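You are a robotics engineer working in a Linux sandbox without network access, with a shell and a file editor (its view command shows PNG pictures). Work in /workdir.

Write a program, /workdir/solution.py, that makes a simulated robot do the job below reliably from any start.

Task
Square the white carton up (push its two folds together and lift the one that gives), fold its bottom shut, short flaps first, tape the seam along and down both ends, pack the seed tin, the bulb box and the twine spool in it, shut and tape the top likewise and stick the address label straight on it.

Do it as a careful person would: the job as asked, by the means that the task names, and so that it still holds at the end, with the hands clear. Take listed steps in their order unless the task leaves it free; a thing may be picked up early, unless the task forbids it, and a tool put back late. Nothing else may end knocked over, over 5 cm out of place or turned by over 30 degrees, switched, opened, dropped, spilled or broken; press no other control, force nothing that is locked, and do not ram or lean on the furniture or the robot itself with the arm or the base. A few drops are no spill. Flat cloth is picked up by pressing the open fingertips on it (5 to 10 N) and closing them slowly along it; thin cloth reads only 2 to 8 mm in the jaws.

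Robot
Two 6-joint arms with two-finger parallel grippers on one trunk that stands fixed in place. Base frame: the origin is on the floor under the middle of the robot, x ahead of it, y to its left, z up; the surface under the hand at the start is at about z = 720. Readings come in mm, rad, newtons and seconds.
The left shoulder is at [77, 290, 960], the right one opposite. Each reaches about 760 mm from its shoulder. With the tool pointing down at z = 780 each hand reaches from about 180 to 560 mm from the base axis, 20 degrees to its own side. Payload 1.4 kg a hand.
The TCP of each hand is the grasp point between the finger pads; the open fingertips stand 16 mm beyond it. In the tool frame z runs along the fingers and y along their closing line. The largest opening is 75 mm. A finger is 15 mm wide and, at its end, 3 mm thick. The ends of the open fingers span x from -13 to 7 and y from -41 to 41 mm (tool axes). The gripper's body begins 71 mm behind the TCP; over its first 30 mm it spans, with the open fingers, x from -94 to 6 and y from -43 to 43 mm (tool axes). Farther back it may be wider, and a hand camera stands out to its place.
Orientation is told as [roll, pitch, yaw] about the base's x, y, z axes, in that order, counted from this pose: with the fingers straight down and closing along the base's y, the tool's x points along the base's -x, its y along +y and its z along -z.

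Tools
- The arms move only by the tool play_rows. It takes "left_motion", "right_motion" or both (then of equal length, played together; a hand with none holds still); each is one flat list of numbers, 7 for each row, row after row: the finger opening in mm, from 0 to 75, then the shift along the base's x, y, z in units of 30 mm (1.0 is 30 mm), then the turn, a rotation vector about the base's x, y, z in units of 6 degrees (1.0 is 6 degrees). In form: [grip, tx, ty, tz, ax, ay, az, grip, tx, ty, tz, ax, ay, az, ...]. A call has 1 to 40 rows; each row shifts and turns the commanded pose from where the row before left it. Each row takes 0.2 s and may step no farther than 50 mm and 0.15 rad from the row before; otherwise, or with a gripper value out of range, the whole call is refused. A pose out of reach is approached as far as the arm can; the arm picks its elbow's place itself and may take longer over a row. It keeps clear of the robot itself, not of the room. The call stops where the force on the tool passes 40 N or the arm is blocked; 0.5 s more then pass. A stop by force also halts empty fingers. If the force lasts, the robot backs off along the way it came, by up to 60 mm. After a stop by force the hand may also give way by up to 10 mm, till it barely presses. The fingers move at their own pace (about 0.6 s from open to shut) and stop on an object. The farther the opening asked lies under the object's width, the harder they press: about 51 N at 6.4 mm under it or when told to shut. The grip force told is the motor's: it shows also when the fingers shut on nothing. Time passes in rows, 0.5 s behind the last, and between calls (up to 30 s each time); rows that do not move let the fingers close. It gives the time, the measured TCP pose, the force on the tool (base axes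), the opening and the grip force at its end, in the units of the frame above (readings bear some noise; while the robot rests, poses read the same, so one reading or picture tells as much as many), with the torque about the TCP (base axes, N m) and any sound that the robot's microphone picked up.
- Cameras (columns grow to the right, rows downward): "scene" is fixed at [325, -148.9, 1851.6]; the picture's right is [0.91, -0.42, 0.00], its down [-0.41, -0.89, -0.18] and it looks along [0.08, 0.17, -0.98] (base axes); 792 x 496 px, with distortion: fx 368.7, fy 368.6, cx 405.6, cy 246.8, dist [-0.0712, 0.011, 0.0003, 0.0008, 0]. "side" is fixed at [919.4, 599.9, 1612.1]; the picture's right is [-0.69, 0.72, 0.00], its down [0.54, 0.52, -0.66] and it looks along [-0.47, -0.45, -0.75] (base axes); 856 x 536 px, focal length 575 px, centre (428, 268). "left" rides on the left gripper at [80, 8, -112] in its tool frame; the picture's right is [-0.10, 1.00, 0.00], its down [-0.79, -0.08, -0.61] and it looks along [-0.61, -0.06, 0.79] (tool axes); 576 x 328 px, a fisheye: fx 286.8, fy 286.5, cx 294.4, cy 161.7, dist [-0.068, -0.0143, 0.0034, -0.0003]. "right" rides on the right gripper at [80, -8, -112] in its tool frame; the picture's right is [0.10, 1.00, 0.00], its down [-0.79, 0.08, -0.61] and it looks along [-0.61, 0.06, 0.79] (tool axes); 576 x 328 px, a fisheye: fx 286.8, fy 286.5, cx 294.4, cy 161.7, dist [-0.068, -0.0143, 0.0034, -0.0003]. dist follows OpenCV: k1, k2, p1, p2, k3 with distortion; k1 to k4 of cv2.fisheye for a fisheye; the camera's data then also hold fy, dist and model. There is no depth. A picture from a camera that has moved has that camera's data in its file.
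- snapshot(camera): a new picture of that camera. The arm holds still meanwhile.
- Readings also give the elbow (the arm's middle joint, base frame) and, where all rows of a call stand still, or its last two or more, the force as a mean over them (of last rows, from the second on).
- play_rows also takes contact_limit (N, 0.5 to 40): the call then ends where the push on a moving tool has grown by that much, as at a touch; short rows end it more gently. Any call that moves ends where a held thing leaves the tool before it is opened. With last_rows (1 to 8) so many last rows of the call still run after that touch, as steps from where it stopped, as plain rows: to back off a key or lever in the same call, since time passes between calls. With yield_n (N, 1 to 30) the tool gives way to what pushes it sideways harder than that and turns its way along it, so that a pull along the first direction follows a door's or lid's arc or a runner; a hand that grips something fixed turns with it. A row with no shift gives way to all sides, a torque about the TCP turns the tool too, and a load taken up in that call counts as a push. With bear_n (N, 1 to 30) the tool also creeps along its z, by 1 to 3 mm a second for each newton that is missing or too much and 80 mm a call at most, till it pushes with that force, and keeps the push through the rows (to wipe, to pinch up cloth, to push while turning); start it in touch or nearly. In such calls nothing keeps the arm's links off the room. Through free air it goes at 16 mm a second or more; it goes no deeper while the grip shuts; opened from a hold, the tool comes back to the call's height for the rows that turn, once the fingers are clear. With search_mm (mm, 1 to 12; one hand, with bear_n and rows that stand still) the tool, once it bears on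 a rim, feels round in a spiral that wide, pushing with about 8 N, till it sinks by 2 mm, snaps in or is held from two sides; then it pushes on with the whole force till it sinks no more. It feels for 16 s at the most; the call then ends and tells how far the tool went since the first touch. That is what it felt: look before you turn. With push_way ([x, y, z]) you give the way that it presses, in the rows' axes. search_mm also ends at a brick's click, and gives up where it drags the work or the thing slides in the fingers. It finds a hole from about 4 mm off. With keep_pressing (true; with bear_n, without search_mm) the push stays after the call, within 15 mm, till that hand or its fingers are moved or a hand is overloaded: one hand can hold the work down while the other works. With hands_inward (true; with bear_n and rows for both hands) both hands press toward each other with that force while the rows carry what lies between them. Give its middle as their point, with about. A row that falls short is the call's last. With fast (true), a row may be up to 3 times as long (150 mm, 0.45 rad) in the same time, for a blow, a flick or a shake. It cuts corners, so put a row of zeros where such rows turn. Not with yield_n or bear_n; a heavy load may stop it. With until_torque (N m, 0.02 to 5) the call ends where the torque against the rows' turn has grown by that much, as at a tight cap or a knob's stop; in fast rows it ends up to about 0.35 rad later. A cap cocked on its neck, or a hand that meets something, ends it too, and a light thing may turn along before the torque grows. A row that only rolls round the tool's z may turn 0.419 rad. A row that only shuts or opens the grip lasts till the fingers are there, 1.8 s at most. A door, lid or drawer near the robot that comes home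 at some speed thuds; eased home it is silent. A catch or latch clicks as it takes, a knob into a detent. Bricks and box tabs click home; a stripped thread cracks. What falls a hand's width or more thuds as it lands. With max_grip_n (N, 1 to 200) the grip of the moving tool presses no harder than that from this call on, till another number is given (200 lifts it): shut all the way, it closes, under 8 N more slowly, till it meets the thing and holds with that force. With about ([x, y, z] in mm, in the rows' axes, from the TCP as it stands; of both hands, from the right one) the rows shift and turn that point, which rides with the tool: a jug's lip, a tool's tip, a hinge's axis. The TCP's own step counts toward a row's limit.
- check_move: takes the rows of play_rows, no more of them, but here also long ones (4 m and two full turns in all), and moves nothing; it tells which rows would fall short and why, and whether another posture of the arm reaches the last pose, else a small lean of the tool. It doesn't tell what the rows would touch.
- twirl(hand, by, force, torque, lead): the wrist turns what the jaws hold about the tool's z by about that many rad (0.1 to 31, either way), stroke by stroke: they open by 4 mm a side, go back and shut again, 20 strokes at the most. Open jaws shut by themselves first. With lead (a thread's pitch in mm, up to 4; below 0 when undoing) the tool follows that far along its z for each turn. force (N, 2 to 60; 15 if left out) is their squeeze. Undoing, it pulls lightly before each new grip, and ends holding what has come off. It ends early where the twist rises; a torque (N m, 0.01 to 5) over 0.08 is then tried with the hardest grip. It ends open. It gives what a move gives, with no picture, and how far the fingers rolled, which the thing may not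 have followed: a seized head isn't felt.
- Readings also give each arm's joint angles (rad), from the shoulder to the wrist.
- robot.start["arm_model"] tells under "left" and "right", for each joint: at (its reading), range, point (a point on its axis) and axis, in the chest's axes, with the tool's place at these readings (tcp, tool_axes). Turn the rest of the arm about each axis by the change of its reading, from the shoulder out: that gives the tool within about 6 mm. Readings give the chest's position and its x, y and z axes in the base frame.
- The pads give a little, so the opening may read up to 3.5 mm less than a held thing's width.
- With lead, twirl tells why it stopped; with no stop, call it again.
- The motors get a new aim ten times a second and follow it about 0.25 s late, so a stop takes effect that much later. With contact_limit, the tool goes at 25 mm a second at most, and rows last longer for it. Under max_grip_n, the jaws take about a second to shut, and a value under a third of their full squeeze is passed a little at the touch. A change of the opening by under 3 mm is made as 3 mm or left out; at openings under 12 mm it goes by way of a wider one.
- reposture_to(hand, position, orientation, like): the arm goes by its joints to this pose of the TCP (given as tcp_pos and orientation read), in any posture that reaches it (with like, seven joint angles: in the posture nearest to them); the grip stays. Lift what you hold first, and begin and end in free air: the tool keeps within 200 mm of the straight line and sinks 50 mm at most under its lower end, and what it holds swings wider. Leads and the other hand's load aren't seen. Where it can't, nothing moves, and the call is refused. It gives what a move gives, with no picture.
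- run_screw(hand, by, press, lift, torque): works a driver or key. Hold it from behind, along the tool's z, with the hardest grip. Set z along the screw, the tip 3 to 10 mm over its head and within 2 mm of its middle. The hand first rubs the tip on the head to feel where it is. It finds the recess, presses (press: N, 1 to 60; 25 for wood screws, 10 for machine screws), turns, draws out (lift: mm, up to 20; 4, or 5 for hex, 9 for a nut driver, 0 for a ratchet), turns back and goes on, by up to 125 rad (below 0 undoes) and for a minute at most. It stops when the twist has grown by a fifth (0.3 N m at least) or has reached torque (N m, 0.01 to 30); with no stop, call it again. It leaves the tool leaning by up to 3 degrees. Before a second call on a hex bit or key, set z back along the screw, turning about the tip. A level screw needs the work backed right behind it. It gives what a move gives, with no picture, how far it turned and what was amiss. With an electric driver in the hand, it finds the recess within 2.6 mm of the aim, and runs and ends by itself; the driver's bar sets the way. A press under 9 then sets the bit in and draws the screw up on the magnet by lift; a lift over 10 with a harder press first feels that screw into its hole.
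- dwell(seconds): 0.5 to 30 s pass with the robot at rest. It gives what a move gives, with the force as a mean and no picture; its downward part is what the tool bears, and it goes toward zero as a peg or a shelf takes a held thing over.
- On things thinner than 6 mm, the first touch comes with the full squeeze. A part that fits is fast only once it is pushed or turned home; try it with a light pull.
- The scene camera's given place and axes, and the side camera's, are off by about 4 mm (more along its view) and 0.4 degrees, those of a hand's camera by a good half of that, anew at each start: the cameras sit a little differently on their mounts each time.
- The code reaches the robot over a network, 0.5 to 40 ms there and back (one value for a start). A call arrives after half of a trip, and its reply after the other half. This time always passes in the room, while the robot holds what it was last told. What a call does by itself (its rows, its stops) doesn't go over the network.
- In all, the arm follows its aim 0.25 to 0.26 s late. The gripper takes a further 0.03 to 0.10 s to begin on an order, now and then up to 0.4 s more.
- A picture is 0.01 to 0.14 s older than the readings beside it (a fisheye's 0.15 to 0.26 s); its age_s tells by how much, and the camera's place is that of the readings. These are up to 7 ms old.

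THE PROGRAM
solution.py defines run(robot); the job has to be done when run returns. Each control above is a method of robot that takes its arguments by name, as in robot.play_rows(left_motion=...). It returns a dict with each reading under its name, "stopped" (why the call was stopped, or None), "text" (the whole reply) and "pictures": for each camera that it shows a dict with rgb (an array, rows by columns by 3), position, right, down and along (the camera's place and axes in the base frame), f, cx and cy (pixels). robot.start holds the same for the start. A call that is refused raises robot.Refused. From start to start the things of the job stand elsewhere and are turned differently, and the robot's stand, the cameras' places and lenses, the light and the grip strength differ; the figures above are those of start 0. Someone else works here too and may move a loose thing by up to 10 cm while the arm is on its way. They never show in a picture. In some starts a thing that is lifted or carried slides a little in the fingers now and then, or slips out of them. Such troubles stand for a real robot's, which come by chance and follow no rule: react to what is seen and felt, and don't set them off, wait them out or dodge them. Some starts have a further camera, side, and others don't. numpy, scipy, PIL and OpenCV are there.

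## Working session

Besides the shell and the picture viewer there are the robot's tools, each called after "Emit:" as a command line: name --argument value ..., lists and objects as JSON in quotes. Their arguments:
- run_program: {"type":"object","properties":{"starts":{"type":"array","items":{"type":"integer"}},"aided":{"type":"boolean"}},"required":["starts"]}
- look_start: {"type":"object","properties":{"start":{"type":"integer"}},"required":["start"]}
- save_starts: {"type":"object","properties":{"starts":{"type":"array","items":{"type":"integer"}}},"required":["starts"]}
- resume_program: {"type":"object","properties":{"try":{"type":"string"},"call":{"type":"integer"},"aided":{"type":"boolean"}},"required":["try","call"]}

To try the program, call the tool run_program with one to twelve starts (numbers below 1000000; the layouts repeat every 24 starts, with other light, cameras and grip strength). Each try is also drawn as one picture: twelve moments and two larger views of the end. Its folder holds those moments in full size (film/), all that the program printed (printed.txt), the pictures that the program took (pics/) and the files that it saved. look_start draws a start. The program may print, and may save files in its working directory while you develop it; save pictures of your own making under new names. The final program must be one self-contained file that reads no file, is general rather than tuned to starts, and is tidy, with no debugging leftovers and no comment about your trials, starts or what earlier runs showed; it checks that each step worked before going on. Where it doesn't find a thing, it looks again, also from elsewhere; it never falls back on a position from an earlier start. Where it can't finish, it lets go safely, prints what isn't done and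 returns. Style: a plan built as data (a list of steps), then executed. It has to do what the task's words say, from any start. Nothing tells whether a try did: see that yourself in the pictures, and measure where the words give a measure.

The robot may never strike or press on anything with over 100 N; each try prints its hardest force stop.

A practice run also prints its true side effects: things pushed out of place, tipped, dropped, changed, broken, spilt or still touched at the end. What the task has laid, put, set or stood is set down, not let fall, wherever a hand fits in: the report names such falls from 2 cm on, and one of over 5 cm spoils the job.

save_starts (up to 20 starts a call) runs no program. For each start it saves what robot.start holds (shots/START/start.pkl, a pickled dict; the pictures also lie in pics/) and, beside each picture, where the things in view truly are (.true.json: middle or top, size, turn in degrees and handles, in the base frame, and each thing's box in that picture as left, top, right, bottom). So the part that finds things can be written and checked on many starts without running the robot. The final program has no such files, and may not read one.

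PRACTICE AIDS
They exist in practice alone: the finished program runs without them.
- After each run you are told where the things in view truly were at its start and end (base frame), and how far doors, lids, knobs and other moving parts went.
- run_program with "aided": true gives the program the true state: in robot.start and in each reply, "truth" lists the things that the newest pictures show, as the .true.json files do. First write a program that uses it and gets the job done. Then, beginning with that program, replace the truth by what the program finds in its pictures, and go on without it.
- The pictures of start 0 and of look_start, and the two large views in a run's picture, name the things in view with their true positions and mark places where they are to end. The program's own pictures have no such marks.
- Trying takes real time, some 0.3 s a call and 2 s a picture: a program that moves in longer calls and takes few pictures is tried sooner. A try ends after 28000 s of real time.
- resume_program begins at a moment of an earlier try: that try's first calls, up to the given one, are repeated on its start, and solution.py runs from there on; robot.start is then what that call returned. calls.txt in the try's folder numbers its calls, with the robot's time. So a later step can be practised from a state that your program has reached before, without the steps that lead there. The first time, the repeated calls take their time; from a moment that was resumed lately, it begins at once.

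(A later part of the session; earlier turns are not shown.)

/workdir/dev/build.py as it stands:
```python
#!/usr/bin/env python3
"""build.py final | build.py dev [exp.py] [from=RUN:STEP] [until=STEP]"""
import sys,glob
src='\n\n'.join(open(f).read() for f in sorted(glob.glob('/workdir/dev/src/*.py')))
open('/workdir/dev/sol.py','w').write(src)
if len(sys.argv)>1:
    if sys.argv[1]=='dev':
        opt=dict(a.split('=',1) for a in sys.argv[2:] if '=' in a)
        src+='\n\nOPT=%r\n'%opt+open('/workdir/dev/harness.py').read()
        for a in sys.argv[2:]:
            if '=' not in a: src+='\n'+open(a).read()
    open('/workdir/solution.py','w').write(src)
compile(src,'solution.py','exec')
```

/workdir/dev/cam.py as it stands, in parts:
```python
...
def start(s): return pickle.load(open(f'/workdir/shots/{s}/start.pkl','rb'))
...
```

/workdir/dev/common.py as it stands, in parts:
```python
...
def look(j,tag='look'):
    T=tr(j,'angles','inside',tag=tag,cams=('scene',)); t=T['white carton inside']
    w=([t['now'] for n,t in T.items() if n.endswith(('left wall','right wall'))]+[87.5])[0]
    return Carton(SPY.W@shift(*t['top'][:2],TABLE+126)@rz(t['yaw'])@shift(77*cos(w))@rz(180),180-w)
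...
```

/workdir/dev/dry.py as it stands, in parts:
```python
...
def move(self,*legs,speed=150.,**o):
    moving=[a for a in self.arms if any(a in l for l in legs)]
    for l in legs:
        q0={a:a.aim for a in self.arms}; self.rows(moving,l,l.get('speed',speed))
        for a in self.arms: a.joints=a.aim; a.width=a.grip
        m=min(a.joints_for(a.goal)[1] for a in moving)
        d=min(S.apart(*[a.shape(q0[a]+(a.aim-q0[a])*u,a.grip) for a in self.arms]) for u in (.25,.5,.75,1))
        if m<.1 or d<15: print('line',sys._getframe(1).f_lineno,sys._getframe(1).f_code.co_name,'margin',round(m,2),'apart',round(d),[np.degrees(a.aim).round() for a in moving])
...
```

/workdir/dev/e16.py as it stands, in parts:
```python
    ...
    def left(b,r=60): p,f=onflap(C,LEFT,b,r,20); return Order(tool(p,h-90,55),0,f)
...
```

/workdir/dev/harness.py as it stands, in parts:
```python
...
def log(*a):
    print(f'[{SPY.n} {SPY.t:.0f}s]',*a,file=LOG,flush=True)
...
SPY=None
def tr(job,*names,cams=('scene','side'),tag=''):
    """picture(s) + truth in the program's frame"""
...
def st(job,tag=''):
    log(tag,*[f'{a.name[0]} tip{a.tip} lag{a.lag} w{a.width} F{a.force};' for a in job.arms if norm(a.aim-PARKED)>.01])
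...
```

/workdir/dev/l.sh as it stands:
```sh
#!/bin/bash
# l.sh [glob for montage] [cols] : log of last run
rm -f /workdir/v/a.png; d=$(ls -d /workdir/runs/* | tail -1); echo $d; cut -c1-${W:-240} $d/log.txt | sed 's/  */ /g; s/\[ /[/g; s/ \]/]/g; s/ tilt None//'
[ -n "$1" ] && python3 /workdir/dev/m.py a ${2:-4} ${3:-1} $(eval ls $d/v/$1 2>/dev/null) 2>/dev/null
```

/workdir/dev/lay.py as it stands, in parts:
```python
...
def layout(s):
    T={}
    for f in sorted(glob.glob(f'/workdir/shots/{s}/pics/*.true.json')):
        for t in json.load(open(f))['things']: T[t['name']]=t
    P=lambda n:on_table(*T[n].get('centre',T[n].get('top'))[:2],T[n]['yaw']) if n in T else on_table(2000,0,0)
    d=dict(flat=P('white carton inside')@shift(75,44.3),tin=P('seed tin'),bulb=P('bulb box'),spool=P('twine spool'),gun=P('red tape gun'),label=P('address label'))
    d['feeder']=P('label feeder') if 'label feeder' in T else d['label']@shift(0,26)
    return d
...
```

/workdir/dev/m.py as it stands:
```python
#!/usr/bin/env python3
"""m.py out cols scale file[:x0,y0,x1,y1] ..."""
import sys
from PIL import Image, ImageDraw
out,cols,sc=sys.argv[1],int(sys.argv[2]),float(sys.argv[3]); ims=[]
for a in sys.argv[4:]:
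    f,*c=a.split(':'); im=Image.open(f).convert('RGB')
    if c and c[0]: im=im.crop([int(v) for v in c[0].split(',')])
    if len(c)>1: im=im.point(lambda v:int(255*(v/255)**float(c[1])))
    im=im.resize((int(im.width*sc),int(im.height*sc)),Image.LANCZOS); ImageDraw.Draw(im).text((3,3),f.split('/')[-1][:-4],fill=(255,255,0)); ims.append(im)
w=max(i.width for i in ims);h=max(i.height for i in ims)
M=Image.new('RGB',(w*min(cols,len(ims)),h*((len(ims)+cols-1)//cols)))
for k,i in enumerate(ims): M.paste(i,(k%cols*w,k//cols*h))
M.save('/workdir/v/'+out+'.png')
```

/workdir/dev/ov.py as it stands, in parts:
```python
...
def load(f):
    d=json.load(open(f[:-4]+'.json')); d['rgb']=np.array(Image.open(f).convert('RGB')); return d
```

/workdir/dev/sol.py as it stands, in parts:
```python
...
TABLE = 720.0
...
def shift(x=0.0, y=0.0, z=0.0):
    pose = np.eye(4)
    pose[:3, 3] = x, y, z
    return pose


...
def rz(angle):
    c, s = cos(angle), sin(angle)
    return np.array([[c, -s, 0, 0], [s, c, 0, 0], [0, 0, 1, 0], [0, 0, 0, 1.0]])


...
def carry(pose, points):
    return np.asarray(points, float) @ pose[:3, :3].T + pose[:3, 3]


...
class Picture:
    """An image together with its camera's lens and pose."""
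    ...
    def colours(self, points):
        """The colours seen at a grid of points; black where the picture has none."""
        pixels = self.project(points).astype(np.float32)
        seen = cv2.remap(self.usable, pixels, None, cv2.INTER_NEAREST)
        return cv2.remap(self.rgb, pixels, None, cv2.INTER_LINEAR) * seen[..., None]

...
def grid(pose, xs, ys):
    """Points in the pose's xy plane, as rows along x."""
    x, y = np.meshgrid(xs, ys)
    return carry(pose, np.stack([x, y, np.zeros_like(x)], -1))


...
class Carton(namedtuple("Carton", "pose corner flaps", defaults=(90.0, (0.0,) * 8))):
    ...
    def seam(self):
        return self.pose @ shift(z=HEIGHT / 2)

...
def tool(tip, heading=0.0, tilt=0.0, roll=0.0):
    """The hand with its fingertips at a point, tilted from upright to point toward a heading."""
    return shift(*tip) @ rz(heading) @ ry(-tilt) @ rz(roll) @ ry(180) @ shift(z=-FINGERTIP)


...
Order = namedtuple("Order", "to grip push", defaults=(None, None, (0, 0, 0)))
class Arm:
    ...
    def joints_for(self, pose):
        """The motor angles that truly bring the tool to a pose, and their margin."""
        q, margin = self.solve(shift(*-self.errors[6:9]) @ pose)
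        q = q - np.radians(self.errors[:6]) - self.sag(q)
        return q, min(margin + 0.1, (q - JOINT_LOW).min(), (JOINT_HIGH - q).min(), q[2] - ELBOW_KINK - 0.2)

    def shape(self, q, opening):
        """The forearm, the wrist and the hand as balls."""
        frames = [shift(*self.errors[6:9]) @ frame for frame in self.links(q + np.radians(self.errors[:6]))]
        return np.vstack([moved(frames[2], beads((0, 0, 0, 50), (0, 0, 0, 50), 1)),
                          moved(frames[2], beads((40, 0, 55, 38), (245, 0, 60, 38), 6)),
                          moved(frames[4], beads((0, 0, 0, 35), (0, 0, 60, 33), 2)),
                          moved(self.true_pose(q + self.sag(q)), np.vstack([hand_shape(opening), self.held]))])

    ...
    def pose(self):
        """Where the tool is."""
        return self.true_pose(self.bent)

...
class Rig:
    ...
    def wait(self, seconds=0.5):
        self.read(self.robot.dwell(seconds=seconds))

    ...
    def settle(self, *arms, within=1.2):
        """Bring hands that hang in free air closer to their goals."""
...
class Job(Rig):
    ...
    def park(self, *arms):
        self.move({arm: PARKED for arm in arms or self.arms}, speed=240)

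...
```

View /workdir/v/a.png

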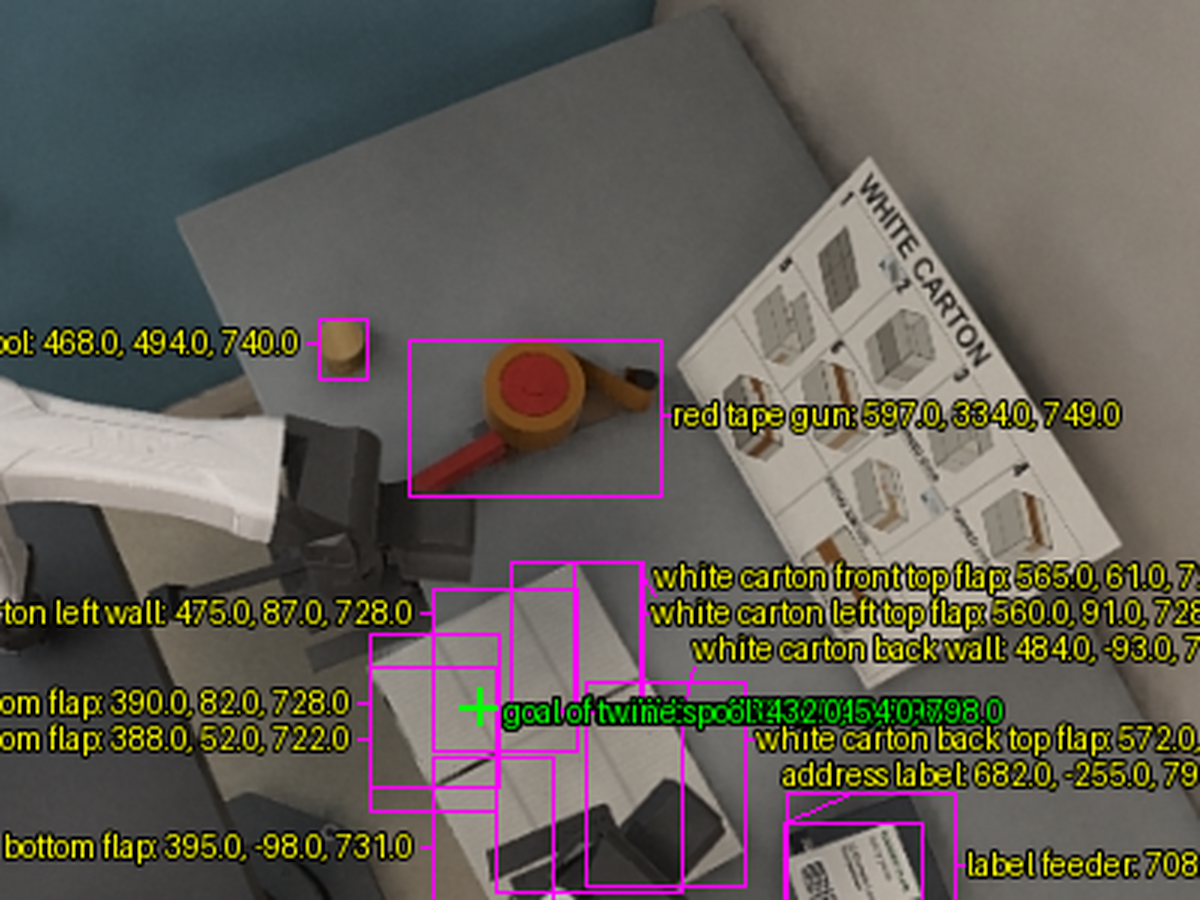

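```bash
cd /workdir; cat > dev/e24.py <<'EOF'
FOCUS=[600,-240,810]; FOCUS_R=120
def label(j):
    global FOCUS
    L,R=j.arms; C=look(j); B=SPY.W@shift(635,-251,795)@rz(-9)
    def rep(tag,cams=('side','right')):
        T=tr(j,'address label','label feeder',tag=tag,cams=cams); st(j,tag)
    # read the board
    j.move({L:L.joints_for(tool((650,100,1060),-15,45))[0]}); j.wait(1); tr(j,cams=('left',),tag='board'); j.park(L)
    g=lambda x,z=0,t=72:tool((x,0,z),0,t,90)
    log([R.joints_for(B@tool((-41,0,0),0,72,r))[1] for r in (90,-90)])
    j.move({R:Order(R.joints_for(B@g(-90,100))[0],24)},{R:B@g(-80,0)}); j.settle(R); rep('before')
    j.move({R:B@g(-41,0)},speed=30); j.move({R:Order(None,0),'rows':6},max_grip_n=20); rep('grip')
    j.move({R:B@g(-41,15,80)},speed=20); rep('lift15'); j.move({R:B@g(-41,50,90)},speed=20); rep('lift50'); j.move({R:B@g(-60,170,90)},speed=60); FOCUS=[600,-240,930]; rep('up')
    D=C.seam@shift(0,-30); FOCUS=carry(D,[-20,0,10])
    j.move({R:R.joints_for(D@g(-45,80,75))[0]},speed=100); rep('over')
    for z,t in ((50,65),(30,62),(15,62),(5,62)): j.move({R:D@g(-43,z,t)},speed=20); rep(f'z{z}',('side',))
    j.move({R:Order(D@g(-43,9,62),10),'rows':3},{R:D@g(-75,12,62)},speed=20); rep('out'); j.move({R:D@g(-75,60,62)}); rep('off',('side','scene'))
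STEPS=[('x',None)]*17+[('label',label)]
EOF
python3 dev/build.py dev dev/common.py dev/e24.py from=070_start9:17; python3 dev/dry.py 'look=lambda *a,**k: Carton(shift(474,12,TABLE+126)@rz(84))' | tail -30; grep -a "^\[286 513s\] \[" /tmp/dry/log.txt
```

```text
line 789 label margin -0.12 apart 434 [array([19., 53., 18., 64., 92.,  4.])]
line 794 label margin 0.09 apart 456 [array([ 19.,  57., 123., -83., 116., -83.])]
EXC
['[286 513s] EXC [\'File "/workdir/solution.py", line 398, in follow\', \'path = np.array([self.aim] + self.leg(self.aim, self.aim if order.to is None else order.to, count))\', \'File "/workdir/solution.py", line 386, in leg\', \'raise Failed(f"the {self.name} hand cannot reach {target[:3, 3].round()}")\', \'solution.Failed: the right hand cannot reach [ 572. -241.  845.]\']\n']
[286 513s] [np.float64(0.32629825787367195), np.float64(0.18383781265650723)]
```

```bash
cd /workdir; sed -i 's/g(-41,15,80)/g(-41,15,72)/; s/g(-41,50,90)/g(-41,50,74)/; s/g(-60,170,90)/g(-41,170,74)/; s/tool((650,100,1060),-15,45)/tool((680,100,950),-15,50)/; s/g(-45,80,75)/g(-45,80,65)/' dev/e24.py; python3 dev/build.py dev dev/common.py dev/e24.py from=070_start9:17; python3 dev/dry.py 'look=lambda *a,**k: Carton(shift(474,12,TABLE+126)@rz(84))' | tail -30
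```

```text
line 796 label margin -0.33 apart 440 [array([  14.,   19.,  106.,   14.,   30., -137.])]
EXC
['[286 513s] EXC [\'File "/workdir/solution.py", line 398, in follow\', \'path = np.array([self.aim] + self.leg(self.aim, self.aim if order.to is None else order.to, count))\', \'File "/workdir/solution.py", line 386, in leg\', \'raise Failed(f"the {self.name} hand cannot reach {target[:3, 3].round()}")\', \'solution.Failed: the right hand cannot reach [498. -48. 953.]\']\n']
```

```bash
cd /workdir; sed -i 's/tool((x,0,z),0,t,90)/tool((x,0,z),0,t,-90)/; s/,74)/,70)/g' dev/e24.py; python3 dev/build.py dev dev/common.py dev/e24.py from=070_start9:17; python3 dev/dry.py 'look=lambda *a,**k: Carton(shift(474,12,TABLE+126)@rz(84))' | tail -30
```

```text
line 792 label margin 0.05 apart 466 [array([  7.,  50., 140., -85., 104.,  97.])]
[]
```

Emit:
resume_program --try "070_start9" --call 286 --aided true

```text
start 9: the program ran to its end; ended at 564 s after 44 calls; force stops 0; side effects: gc label is still touched; gc label does not stay where it was left; picture: runs/075_start9/film.png
truly, at the start (base frame, mm): white carton middle [463.0, 48.0, 722.0], turned -80.0 degrees; seed tin middle [467.0, -377.0, 734.0], turned -94.0 degrees; white carton inside top [419.0, 40.0, 798.0], turned -80.0 degrees; bulb box middle [556.0, -482.0, 740.0], turned -179.0 degrees; twine spool middle [499.0, 547.0, 740.0], turned 79.0 degrees; address label middle [635.0, -251.0, 795.0], turned -99.0 degrees; red tape gun middle [598.0, 292.0, 749.0], turned 7.0 degrees
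truly, at the end (base frame, mm): white carton middle [404.0, -15.0, 846.0], turned -112.0 degrees; seed tin middle [467.0, -377.0, 734.0], turned -94.0 degrees; white carton inside top [475.0, -44.0, 891.0], turned -112.0 degrees; bulb box middle [556.0, -482.0, 740.0], turned -179.0 degrees; twine spool middle [499.0, 547.0, 740.0], turned 79.0 degrees; address label middle [521.0, -51.0, 931.0], turned -23.0 degrees; white carton back bottom flap middle [511.0, -59.0, 897.0], turned to 90.3 degrees (shut 90.0, open 0.0); white carton right bottom flap middle [449.0, -108.0, 893.0], turned to 89.9 degrees (shut 90.0, open 0.0); white carton front bottom flap middle [439.0, -29.0, 897.0], turned to 90.2 degrees (shut 90.0, open 0.0); white carton left bottom flap middle [501.0, 19.0, 893.0], turned to 89.9 degrees (shut 90.0, open 0.0); white carton back wall middle [546.0, -74.0, 847.0], turned to 90.1 degrees (shut 90.0, open 0.0); white carton right wall middle [434.0, -143.0, 847.0], turned to 89.9 degrees (shut 90.0, open 0.0); white carton left wall middle [516.0, 55.0, 847.0], turned to 89.9 degrees (shut 90.0, open 0.0); white carton back top flap middle [546.0, -73.0, 758.0], turned to 0.7 degrees (shut 90.0, open 0.0); white carton right top flap middle [434.0, -143.0, 762.0], turned to 0.0 degrees (shut 90.0, open 0.0); white carton front top flap middle [404.0, -15.0, 758.0], turned to 0.9 degrees (shut 90.0, open 0.0)
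truly, parts that move: white carton back wall turns from 90 (shut) to 0 (open) degrees: 90.1 at the start, 90.1 to 90.1 on the way, 90.1 at the end; white carton back bottom flap turns from 90 (shut) to 0 (open) degrees: 90.3 at the start, 90.3 to 90.3 on the way, 90.3 at the end; white carton left bottom flap turns from 90 (shut) to 0 (open) degrees: 90 at the start, 89.9 to 90 on the way, 89.9 at the end; white carton left wall turns from 90 (shut) to 0 (open) degrees: 89.9 at the start, 89.9 to 89.9 on the way, 89.9 at the end; white carton front bottom flap turns from 90 (shut) to 0 (open) degrees: 90.3 at the start, 90.2 to 90.3 on the way, 90.2 at the end; white carton back top flap turns from 90 (shut) to 0 (open) degrees: 0.8 at the start, 0.7 to 0.8 on the way, 0.7 at the end; white carton right bottom flap turns from 90 (shut) to 0 (open) degrees: 90 at the start, 89.9 to 90 on the way, 89.9 at the end; white carton right wall turns from 90 (shut) to 0 (open) degrees: 89.9 at the start, 89.9 to 89.9 on the way, 89.9 at the end
```

```bash
cd /workdir; dev/l.sh '*{side,scene}*' 4 0.8; d=$(ls -d runs/*|tail -1); python3 dev/m.py b 3 0.9 $d/v/*left* $(ls $d/v/*right* | head -5)
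```

```text
/workdir/runs/075_start9
[286 513s] == step 17 label
[287 513s] #0 look | inside [473.8 12.2 891.] yaw -96.0 
[290 520s] #1 board
[291 525s] [np.float64(0.32629825787367195), np.float64(0.18383781265650723)]
[300 536s] #2 before | address label [628.6 -249.9 795.] yaw -99.0 tilt 0 [794.0, 796.0] | label feeder [653.6 -253.9 757.] yaw -99.0 tilt 0 [720.0, 795.0]
[300 536s] before r tip[550.1 -237.1 795.6] lag[-0.6 -0.3 -0.7] w24.0 F[-0.8 -0.1 -2.5];
[304 541s] #3 grip | address label [628.6 -249.9 801.] yaw -99.0 tilt 0 [795.0, 807.0] | label feeder [653.6 -253.9 757.] yaw -99.0 tilt 0 [720.0, 795.0]
[304 541s] grip r tip[590.3 -242.6 797.8] lag[-2.3 -0.8 -2.9] w0.2 F[-3.9 0.7 3.4];
[307 543s] #4 lift15 | address label [625.6 -250.9 805.] yaw -99.0 tilt 11 [795.0, 815.0] | label feeder [653.6 -253.9 757.] yaw -99.0 tilt 0 [720.0, 795.0]
[307 543s] lift15 r tip[587. -242.6 806.8] lag[1. -0.9 3.1] w0.2 F[2.7 -0.2 -5.1];
[310 545s] #5 lift50 | address label [620.6 -249.9 823.] yaw -99.0 tilt 32 [795.0, 850.0] | label feeder [653.6 -253.9 757.] yaw -99.0 tilt 0 [720.0, 795.0]
[310 545s] lift50 r tip[588.6 -242.1 842.8] lag[-0.5 -1.4 2.] w0.2 F[3.7 -0.5 -4.5];
[313 548s] #6 up | address label [619.6 -249.9 944.] yaw -99.0 tilt 32 [916.0, 972.0] | label feeder [653.6 -253.9 757.] yaw -99.0 tilt 0 [720.0, 795.0]
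[313 548s] up r tip[587.5 -242.2 964.9] lag[0.6 -1.3 -0.1] w0.2 F[-0.2 0. -3.];
[316 552s] #7 over | address label [510.8 -11.8 958.] yaw -7.0 tilt 39 [924.0, 991.0]
[316 552s] over r tip[501.5 -42.5 979.7] lag[-3. 3.5 -3.3] w0.2 F[-7.2 0.3 -1.4];
[318 555s] #8 z50 | address label [511.8 -8.8 931.] yaw -7.0 tilt 37 [899.0, 963.0]
[318 555s] z50 r tip[501.2 -40. 952.5] lag[-2.5 2.9 -6.] w0.2 F[0.6 -0.5 2.8];
[320 557s] #9 z30 | address label [509.8 -2.8 921.] yaw -7.0 tilt 24 [899.0, 943.0]
[320 557s] z30 r tip[499. -40.3 932.9] lag[-0.3 3.2 -6.5] w0.2 F[-7.3 -0.2 -0.6];
[322 558s] #10 z15 | address label [512.8 0.2 914.] yaw -7.0 tilt 15 [899.0, 930.0]
[322 558s] z15 r tip[501.6 -38.8 918.7] lag[-2.9 1.7 -7.3] w0.2 F[0.7 -1.2 1.9];
[324 560s] #11 z5 | address label [514.8 1.2 910.] yaw -7.0 tilt 5 [899.0, 922.0]
[324 560s] z5 r tip[502.9 -38.6 910.3] lag[-4.2 1.5 -8.9] w0.2 F[1.2 -0.9 2.3];
[327 563s] #12 out | address label [509.8 -28.8 905.] yaw -13.0 tilt 7 [899.0, 911.0]
[327 563s] out r tip[493.4 -66.8 905.6] lag[1.8 -2.1 2.8] w10.2 F[1.3 1.8 -2.5];
[330 564s] #13 off | address label [514.8 -49.8 931.] yaw -23.0 tilt 85 [899.0, 963.0]
[330 564s] off r tip[496.1 -67.3 955.8] lag[-0.8 -1.6 0.7] w10.2 F[-0.4 1.2 -2.5];
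[330 564s] == end 18
```

View /workdir/v/a.png

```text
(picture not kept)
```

View /workdir/v/b.png

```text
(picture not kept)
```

```bash
cd /workdir
cat > dev/e24.py <<'EOF'
FOCUS=[600,-240,810]; FOCUS_R=120
def rep(j,tag,cams=('side','right')):
    T=tr(j,'address label','inside',tag=tag,cams=cams); st(j,tag)
g=lambda x,z=0,t=72:tool((x,0,z),0,t,-90)
def label(j):
    L,R=j.arms; C=look(j); B=SPY.W@shift(635,-251,795)@rz(-9)
    j.move({R:Order(R.joints_for(B@g(-90,100))[0],24)},{R:B@g(-80,0)}); j.settle(R)
    j.move({R:B@g(-46,0)},speed=30); j.move({R:Order(None,0),'rows':6},max_grip_n=20)
    j.move({R:B@g(-46,50,70),'speed':30},{R:B@g(-46,170,70)},speed=60)
    j.D=D=C.seam@shift(0,-30)
    j.move({R:R.joints_for(D@g(-45,80,65))[0]},{R:D@g(-35,55,65)},{R:D@g(-42,25,65),'speed':30},{R:D@g(-46,4,65),'speed':30},speed=100)
def free(j):
    global FOCUS
    L,R=j.arms; D=j.D; FOCUS=D[:3,3]; rep(j,'laid',('scene','right'))
    p=lambda x,z,f=0:Order(D@tool((x,10,z),-135,25),0,-f*Z)
    j.move({L:Order(L.joints_for(p(38,60).to)[0],0)},{L:p(38,15)},{L:p(38,0,4),'speed':20},{L:p(38,20)},{L:p(-5,20)},{L:p(-5,0,7),'speed':20}); rep(j,'pin',('scene','right'))
    j.move({R:Order(D@g(-46,7,65),8),'rows':3}); rep(j,'open',('right',))
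    for x in (-56,-66,-80,-100): j.move({R:D@g(x,7,65)},speed=20); rep(j,f'out{x}',('right',))
    j.move({R:D@g(-100,50,62)}); rep(j,'off',('right','scene'))
    j.move({L:p(-5,20)},{L:p(-40,20)},{L:p(-40,0,5),'speed':20},{L:p(-40,60)}); j.park(); rep(j,'end',('side','scene'))
STEPS=[('x',None)]*17+[('label',label),('free',free)]
EOF
python3 dev/build.py dev dev/common.py dev/e24.py from=070_start9:17; python3 dev/dry.py 'look=lambda *a,**k: Carton(shift(474,12,TABLE+126)@rz(84))' | tail -30
```

```text
line 788 label margin 0.05 apart 466 [array([  7.,  50., 140., -85., 104.,  97.])]
line 801 free margin -0.12 apart 41 [array([ 36.,  59.,  18.,  79.,  83., -13.])]
[]
```

Emit:
resume_program --try "070_start9" --call 286 --aided true

```text
start 9: the program ran to its end; ended at 565 s after 32 calls; force stops 0; side effects: none; picture: runs/076_start9/film.png
truly, at the start (base frame, mm): white carton middle [463.0, 48.0, 722.0], turned -80.0 degrees; seed tin middle [467.0, -377.0, 734.0], turned -94.0 degrees; white carton inside top [419.0, 40.0, 798.0], turned -80.0 degrees; bulb box middle [556.0, -482.0, 740.0], turned -179.0 degrees; twine spool middle [499.0, 547.0, 740.0], turned 79.0 degrees; address label middle [635.0, -251.0, 795.0], turned -99.0 degrees; red tape gun middle [598.0, 292.0, 749.0], turned 7.0 degrees
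truly, at the end (base frame, mm): white carton middle [400.0, 19.0, 846.0], turned -96.0 degrees; seed tin middle [467.0, -377.0, 734.0], turned -94.0 degrees; white carton inside top [476.0, 11.0, 891.0], turned -96.0 degrees; bulb box middle [556.0, -482.0, 740.0], turned -179.0 degrees; twine spool middle [499.0, 547.0, 740.0], turned 79.0 degrees; address label middle [517.0, 3.0, 899.0], turned -9.0 degrees
truly, parts that move: white carton right top flap turns from 90 (shut) to 0 (open) degrees: 0 at the start, 0 to 0 on the way, 0 at the end; white carton right wall turns from 90 (shut) to 0 (open) degrees: 89.9 at the start, 89.9 to 89.9 on the way, 89.9 at the end; white carton right bottom flap turns from 90 (shut) to 0 (open) degrees: 90 at the start, 89.9 to 90 on the way, 90 at the end; white carton back top flap turns from 90 (shut) to 0 (open) degrees: 0.8 at the start, 0.7 to 1.6 on the way, 1.6 at the end; white carton back wall turns from 90 (shut) to 0 (open) degrees: 90.1 at the start, 90.1 to 90.1 on the way, 90.1 at the end; white carton back bottom flap turns from 90 (shut) to 0 (open) degrees: 90.3 at the start, 90.3 to 90.3 on the way, 90.3 at the end; white carton front bottom flap turns from 90 (shut) to 0 (open) degrees: 90.3 at the start, 90.2 to 90.3 on the way, 90.2 at the end; white carton front top flap turns from 90 (shut) to 0 (open) degrees: 0.9 at the start, -0.2 to 0.9 on the way, -0.2 at the end
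```

```bash
cd /workdir; dev/l.sh; d=$(ls -d runs/*|tail -1); python3 dev/m.py a 4 0.9 $(for f in $d/v/*right*; do echo $f:150,60,450,328; done) $(for f in $(ls $d/v/*s[ci]* | tail -5); do echo $f:50,60,350,328; done)
```

```text
/workdir/runs/076_start9
[286 513s] == step 17 label
[287 513s] #0 look | inside [473.8 12.2 891.] yaw -96.0 
[296 538s] == step 18 free
[298 538s] #1 laid | inside [468.8 13.2 891.] yaw -96.0 | address label [509.8 7.2 907.] yaw -9.0 tilt 2 [899.0, 916.0]
[298 538s] laid r tip[499.8 -38.5 907.5] lag[-1.4 -1.5 -7.1] w0.1 F[1. 1. 3.3];
[301 547s] #2 pin | inside [468.8 12.2 891.] yaw -96.0 | address label [508.8 6.2 907.] yaw -9.0 tilt 2 [899.0, 916.0]
[301 547s] pin l tip[485.4 6.8 898.3] lag[7.5 -5. -1.7] w0.0 F[5.4 -2.3 10.2]; r tip[499.2 -39.4 907.4] lag[-0.9 -0.6 -7.] w0.1 F[1.6 -0.3 1.9];
[303 548s] #3 open | inside [469.8 12.2 891.] yaw -96.0 | address label [509.8 5.2 904.] yaw -9.0 tilt 0 [899.0, 909.0]
[303 548s] open l tip[486.5 6.4 898.7] lag[6.4 -4.6 -2.2] w0.0 F[4.2 -3.1 9.2]; r tip[495.2 -40.3 907.6] lag[3.2 0.3 -4.2] w8.2 F[0.4 0.9 -1.5];
[305 550s] #4 out-56 | inside [469.8 12.2 891.] yaw -96.0 | address label [509.8 4.2 899.] yaw -9.0 tilt 0 [899.0, 899.0]
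[305 550s] out-56 l tip[486.6 6.5 898.7] lag[6.3 -4.8 -2.2] w0.0 F[4.1 -2.7 9.6]; r tip[497.6 -49.5 907.] lag[-0.3 -0.4 -3.6] w8.2 F[4.4 1.4 -1.3];
[307 551s] #5 out-66 | inside [469.8 12.2 891.] yaw -96.0 | address label [509.8 4.2 899.] yaw -9.0 tilt 0 [899.0, 899.0]
[307 551s] out-66 l tip[486.2 6.8 898.1] lag[6.7 -5. -1.5] w0.0 F[4.4 -2.2 8.5]; r tip[495.5 -60.2 903.6] lag[0.8 0.3 -0.2] w8.2 F[3.4 1.4 -1.5];
[309 552s] #6 out-80 | inside [469.8 12.2 891.] yaw -96.0 | address label [509.8 4.2 899.] yaw -9.0 tilt 0 [899.0, 899.0]
[309 552s] out-80 l tip[486.6 6.5 898.2] lag[6.3 -4.7 -1.7] w0.0 F[3.8 -2.5 8.9]; r tip[491.9 -72.9 903.8] lag[2.9 -0.9 -0.3] w8.2 F[-0.1 1.3 -1.8];
[311 554s] #7 out-100 | inside [469.8 12.2 891.] yaw -96.0 | address label [509.8 4.2 899.] yaw -9.0 tilt 0 [899.0, 899.0]
[311 554s] out-100 l tip[486.6 6.5 898.2] lag[6.3 -4.7 -1.7] w0.0 F[5.6 -2.5 8.4]; r tip[491.2 -94.6 901.7] lag[1.4 0.9 1.7] w8.2 F[-0.7 1.2 -1.6];
[314 555s] #8 off | inside [469.8 12.2 891.] yaw -96.0 | address label [509.8 4.2 899.] yaw -9.0 tilt 0 [899.0, 899.0]
[314 555s] off l tip[487. 6.3 898.3] lag[5.8 -4.5 -1.8] w0.0 F[4.2 -2.8 8.2]; r tip[492.6 -94.4 948.7] lag[0.1 0.7 -2.3] w8.2 F[0.2 0.5 -2.];
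[318 565s] #9 end | inside [469.8 12.2 891.] yaw -96.0 | address label [510.8 4.2 899.] yaw -9.0 tilt 0 [899.0, 899.0]
[318 565s] end
[318 565s] == end 19
```

View /workdir/v/a.png

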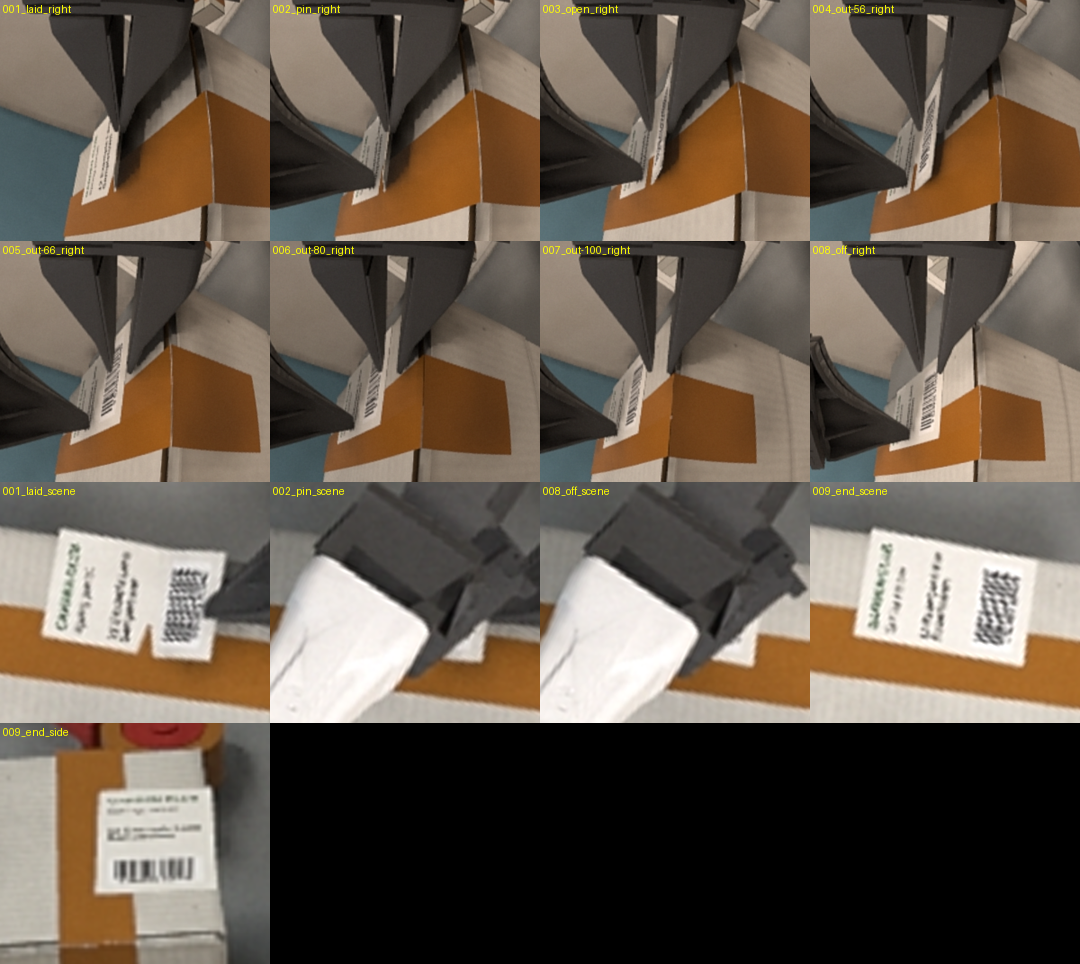

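```bash
cd /workdir
python3 - <<'EOF'
import sys; sys.path.insert(0,'/workdir/dev')
from sol import *
from lay import layout
import pickle
from PIL import Image
np.set_printoptions(precision=2,suppress=True,linewidth=200)
ims=[]
for s in range(24):
    d=pickle.load(open(f'/workdir/shots/{s}/start.pkl','rb')); p=Picture(d['pictures']['scene']); L=layout(s)
    v=p.colours(grid(shift(z=TABLE)@rz(-90),np.arange(-400,400,4.),np.arange(1000,600,-4.)))
    for x in (700,800): v[(1000-x)//4,::4]=(255,0,0)
    for y in (200,0,-200): v[::4,(400-y)//4]=(255,0,0)
    ims.append(v)
    def col(P,x,y,z,r):
        c=p.colours(grid(P@shift(x,y,z),np.linspace(-r[0],r[0],9),np.linspace(-r[1],r[1],9))).reshape(-1,3); return np.median(c,0).astype(int)
    tab=np.median(p.colours(grid(shift(z=TABLE),np.arange(400,800,10.),np.arange(-550,550,10.))).reshape(-1,3),0).astype(int)
    print(s,p.pose[:3,3].round(),p.focal[0].round(),p.rgb.shape[1],'tab',tab,'tin',col(L['tin'],0,0,28,(40,22)),'box',col(L['bulb'],0,0,40,(45,22)),'sp',col(L['spool'],0,0,40,(12,12)),'hub',col(L['gun'],36,8,58,(18,18)),'lab',col(L['label'],0,0,75,(30,45)))
Image.fromarray(np.vstack([np.hstack(ims[i:i+6]) for i in range(0,24,6)])).save('/workdir/v/a.png')
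EOF
```

```text
0 [ 325. -149. 1852.] 369.0 792 tab [99 97 94] tin [59 73 58] box [88 71 96] sp [138 111  71] hub [119  34  29] lab [152 150 137]
1 [ 489.  -66. 1910.] 413.0 792 tab [124 119 111] tin [79 93 70] box [124  96 134] sp [172 137  89] hub [116  38  33] lab [213 200 183]
2 [ 264.  -22. 1984.] 498.0 792 tab [123 118 110] tin [54 73 50] box [108  80 119] sp [185 148  92] hub [150  45  37] lab [168 161 147]
3 [ 315. -359. 1836.] 398.0 792 tab [108 104  99] tin [66 83 62] box [101  80 116] sp [155 124  78] hub [0 0 0] lab [161 155 143]
4 [ 127.   15. 1838.] 525.0 792 tab [131 127 121] tin [67 95 66] box [123  96 139] sp [158 127  81] hub [132  42  36] lab [220 212 201]
5 [ 366. -223. 1900.] 356.0 792 tab [116 112 109] tin [71 91 63] box [108  83 127] sp [147 118  77] hub [138  41  35] lab [192 184 171]
6 [ 309.   67. 1891.] 534.0 792 tab [128 126 124] tin [70 69 66] box [111  86 134] sp [175 142  94] hub [0 0 0] lab [197 189 179]
7 [ 188.  -63. 1883.] 504.0 792 tab [114 110 103] tin [65 93 64] box [109  87 118] sp [122  97  60] hub [125  37  30] lab [192 185 170]
8 [ 342. -103. 1919.] 379.0 792 tab [114 111 104] tin [62 63 54] box [108  90 112] sp [147 121  76] hub [170 160 142] lab [166 159 144]
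9 [ 182.  153. 1872.] 503.0 792 tab [132 130 128] tin [ 73 104  75] box [119  99 142] sp [128 104  69] hub [150  48  41] lab [235 228 219]
10 [  73.   86. 2210.] 639.0 792 tab [117 119 117] tin [74 76 77] box [108  87 132] sp [172 144  94] hub [121  42  36] lab [189 187 180]
11 [ 308. -207. 1866.] 360.0 792 tab [117 113 108] tin [74 86 66] box [106  82 123] sp [148 117  77] hub [126  38  31] lab [185 178 165]
12 [-104. -208. 2170.] 636.0 792 tab [117 107  98] tin [62 85 55] box [120  84 126] sp [78 70 65] hub [227 206 188] lab [179 160 144]
13 [  90.  -89. 2271.] 639.0 792 tab [123 121 116] tin [66 86 67] box [54 47 63] sp [152 124  82] hub [143  45  38] lab [201 196 186]
14 [ 212.  -20. 1874.] 497.0 792 tab [132 127 124] tin [67 91 66] box [109  85 128] sp [139 110  72] hub [144  43  36] lab [220 212 203]
15 [  21. -289. 2234.] 639.0 792 tab [131 127 120] tin [ 72 103  72] box [108  80 123] sp [154 123  79] hub [150  46  37] lab [231 222 208]
16 [ 133.  -62. 1859.] 560.0 792 tab [100  99  93] tin [65 87 59] box [87 70 98] sp [129 105  67] hub [91 30 25] lab [169 164 152]
17 [ 270.  -21. 1930.] 471.0 792 tab [115 112 110] tin [69 89 69] box [102  81 114] sp [159 130  86] hub [113  36  30] lab [203 195 186]
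18 [ 315.   70. 1887.] 344.0 792 tab [128 132 133] tin [ 90 125  96] box [120 109 148] sp [161 137  96] hub [142  49  43] lab [224 227 225]
19 [ 228. -207. 1850.] 597.0 792 tab [122 115 108] tin [58 85 58] box [ 97  74 110] sp [198 184 168] hub [133  40  33] lab [222 212 198]
20 [ 119.  -51. 1869.] 535.0 792 tab [139 136 131] tin [ 73 100  71] box [135 107 151] sp [199 162 104] hub [0 0 0] lab [231 223 207]
21 [  -2. -286. 2181.] 639.0 792 tab [119 118 114] tin [ 78 103  75] box [105  88 124] sp [213 212 207] hub [60 52 50] lab [211 207 198]
22 [ 285. -196. 1854.] 349.0 792 tab [109 107 105] tin [61 85 61] box [103  82 125] sp [150 120  79] hub [123  37  32] lab [178 173 164]
23 [ 281.  -76. 1884.] 365.0 792 tab [141 137 132] tin [254 247 239] box [122  92 139] sp [200 160 103] hub [166  53  45] lab [231 218 205]
```

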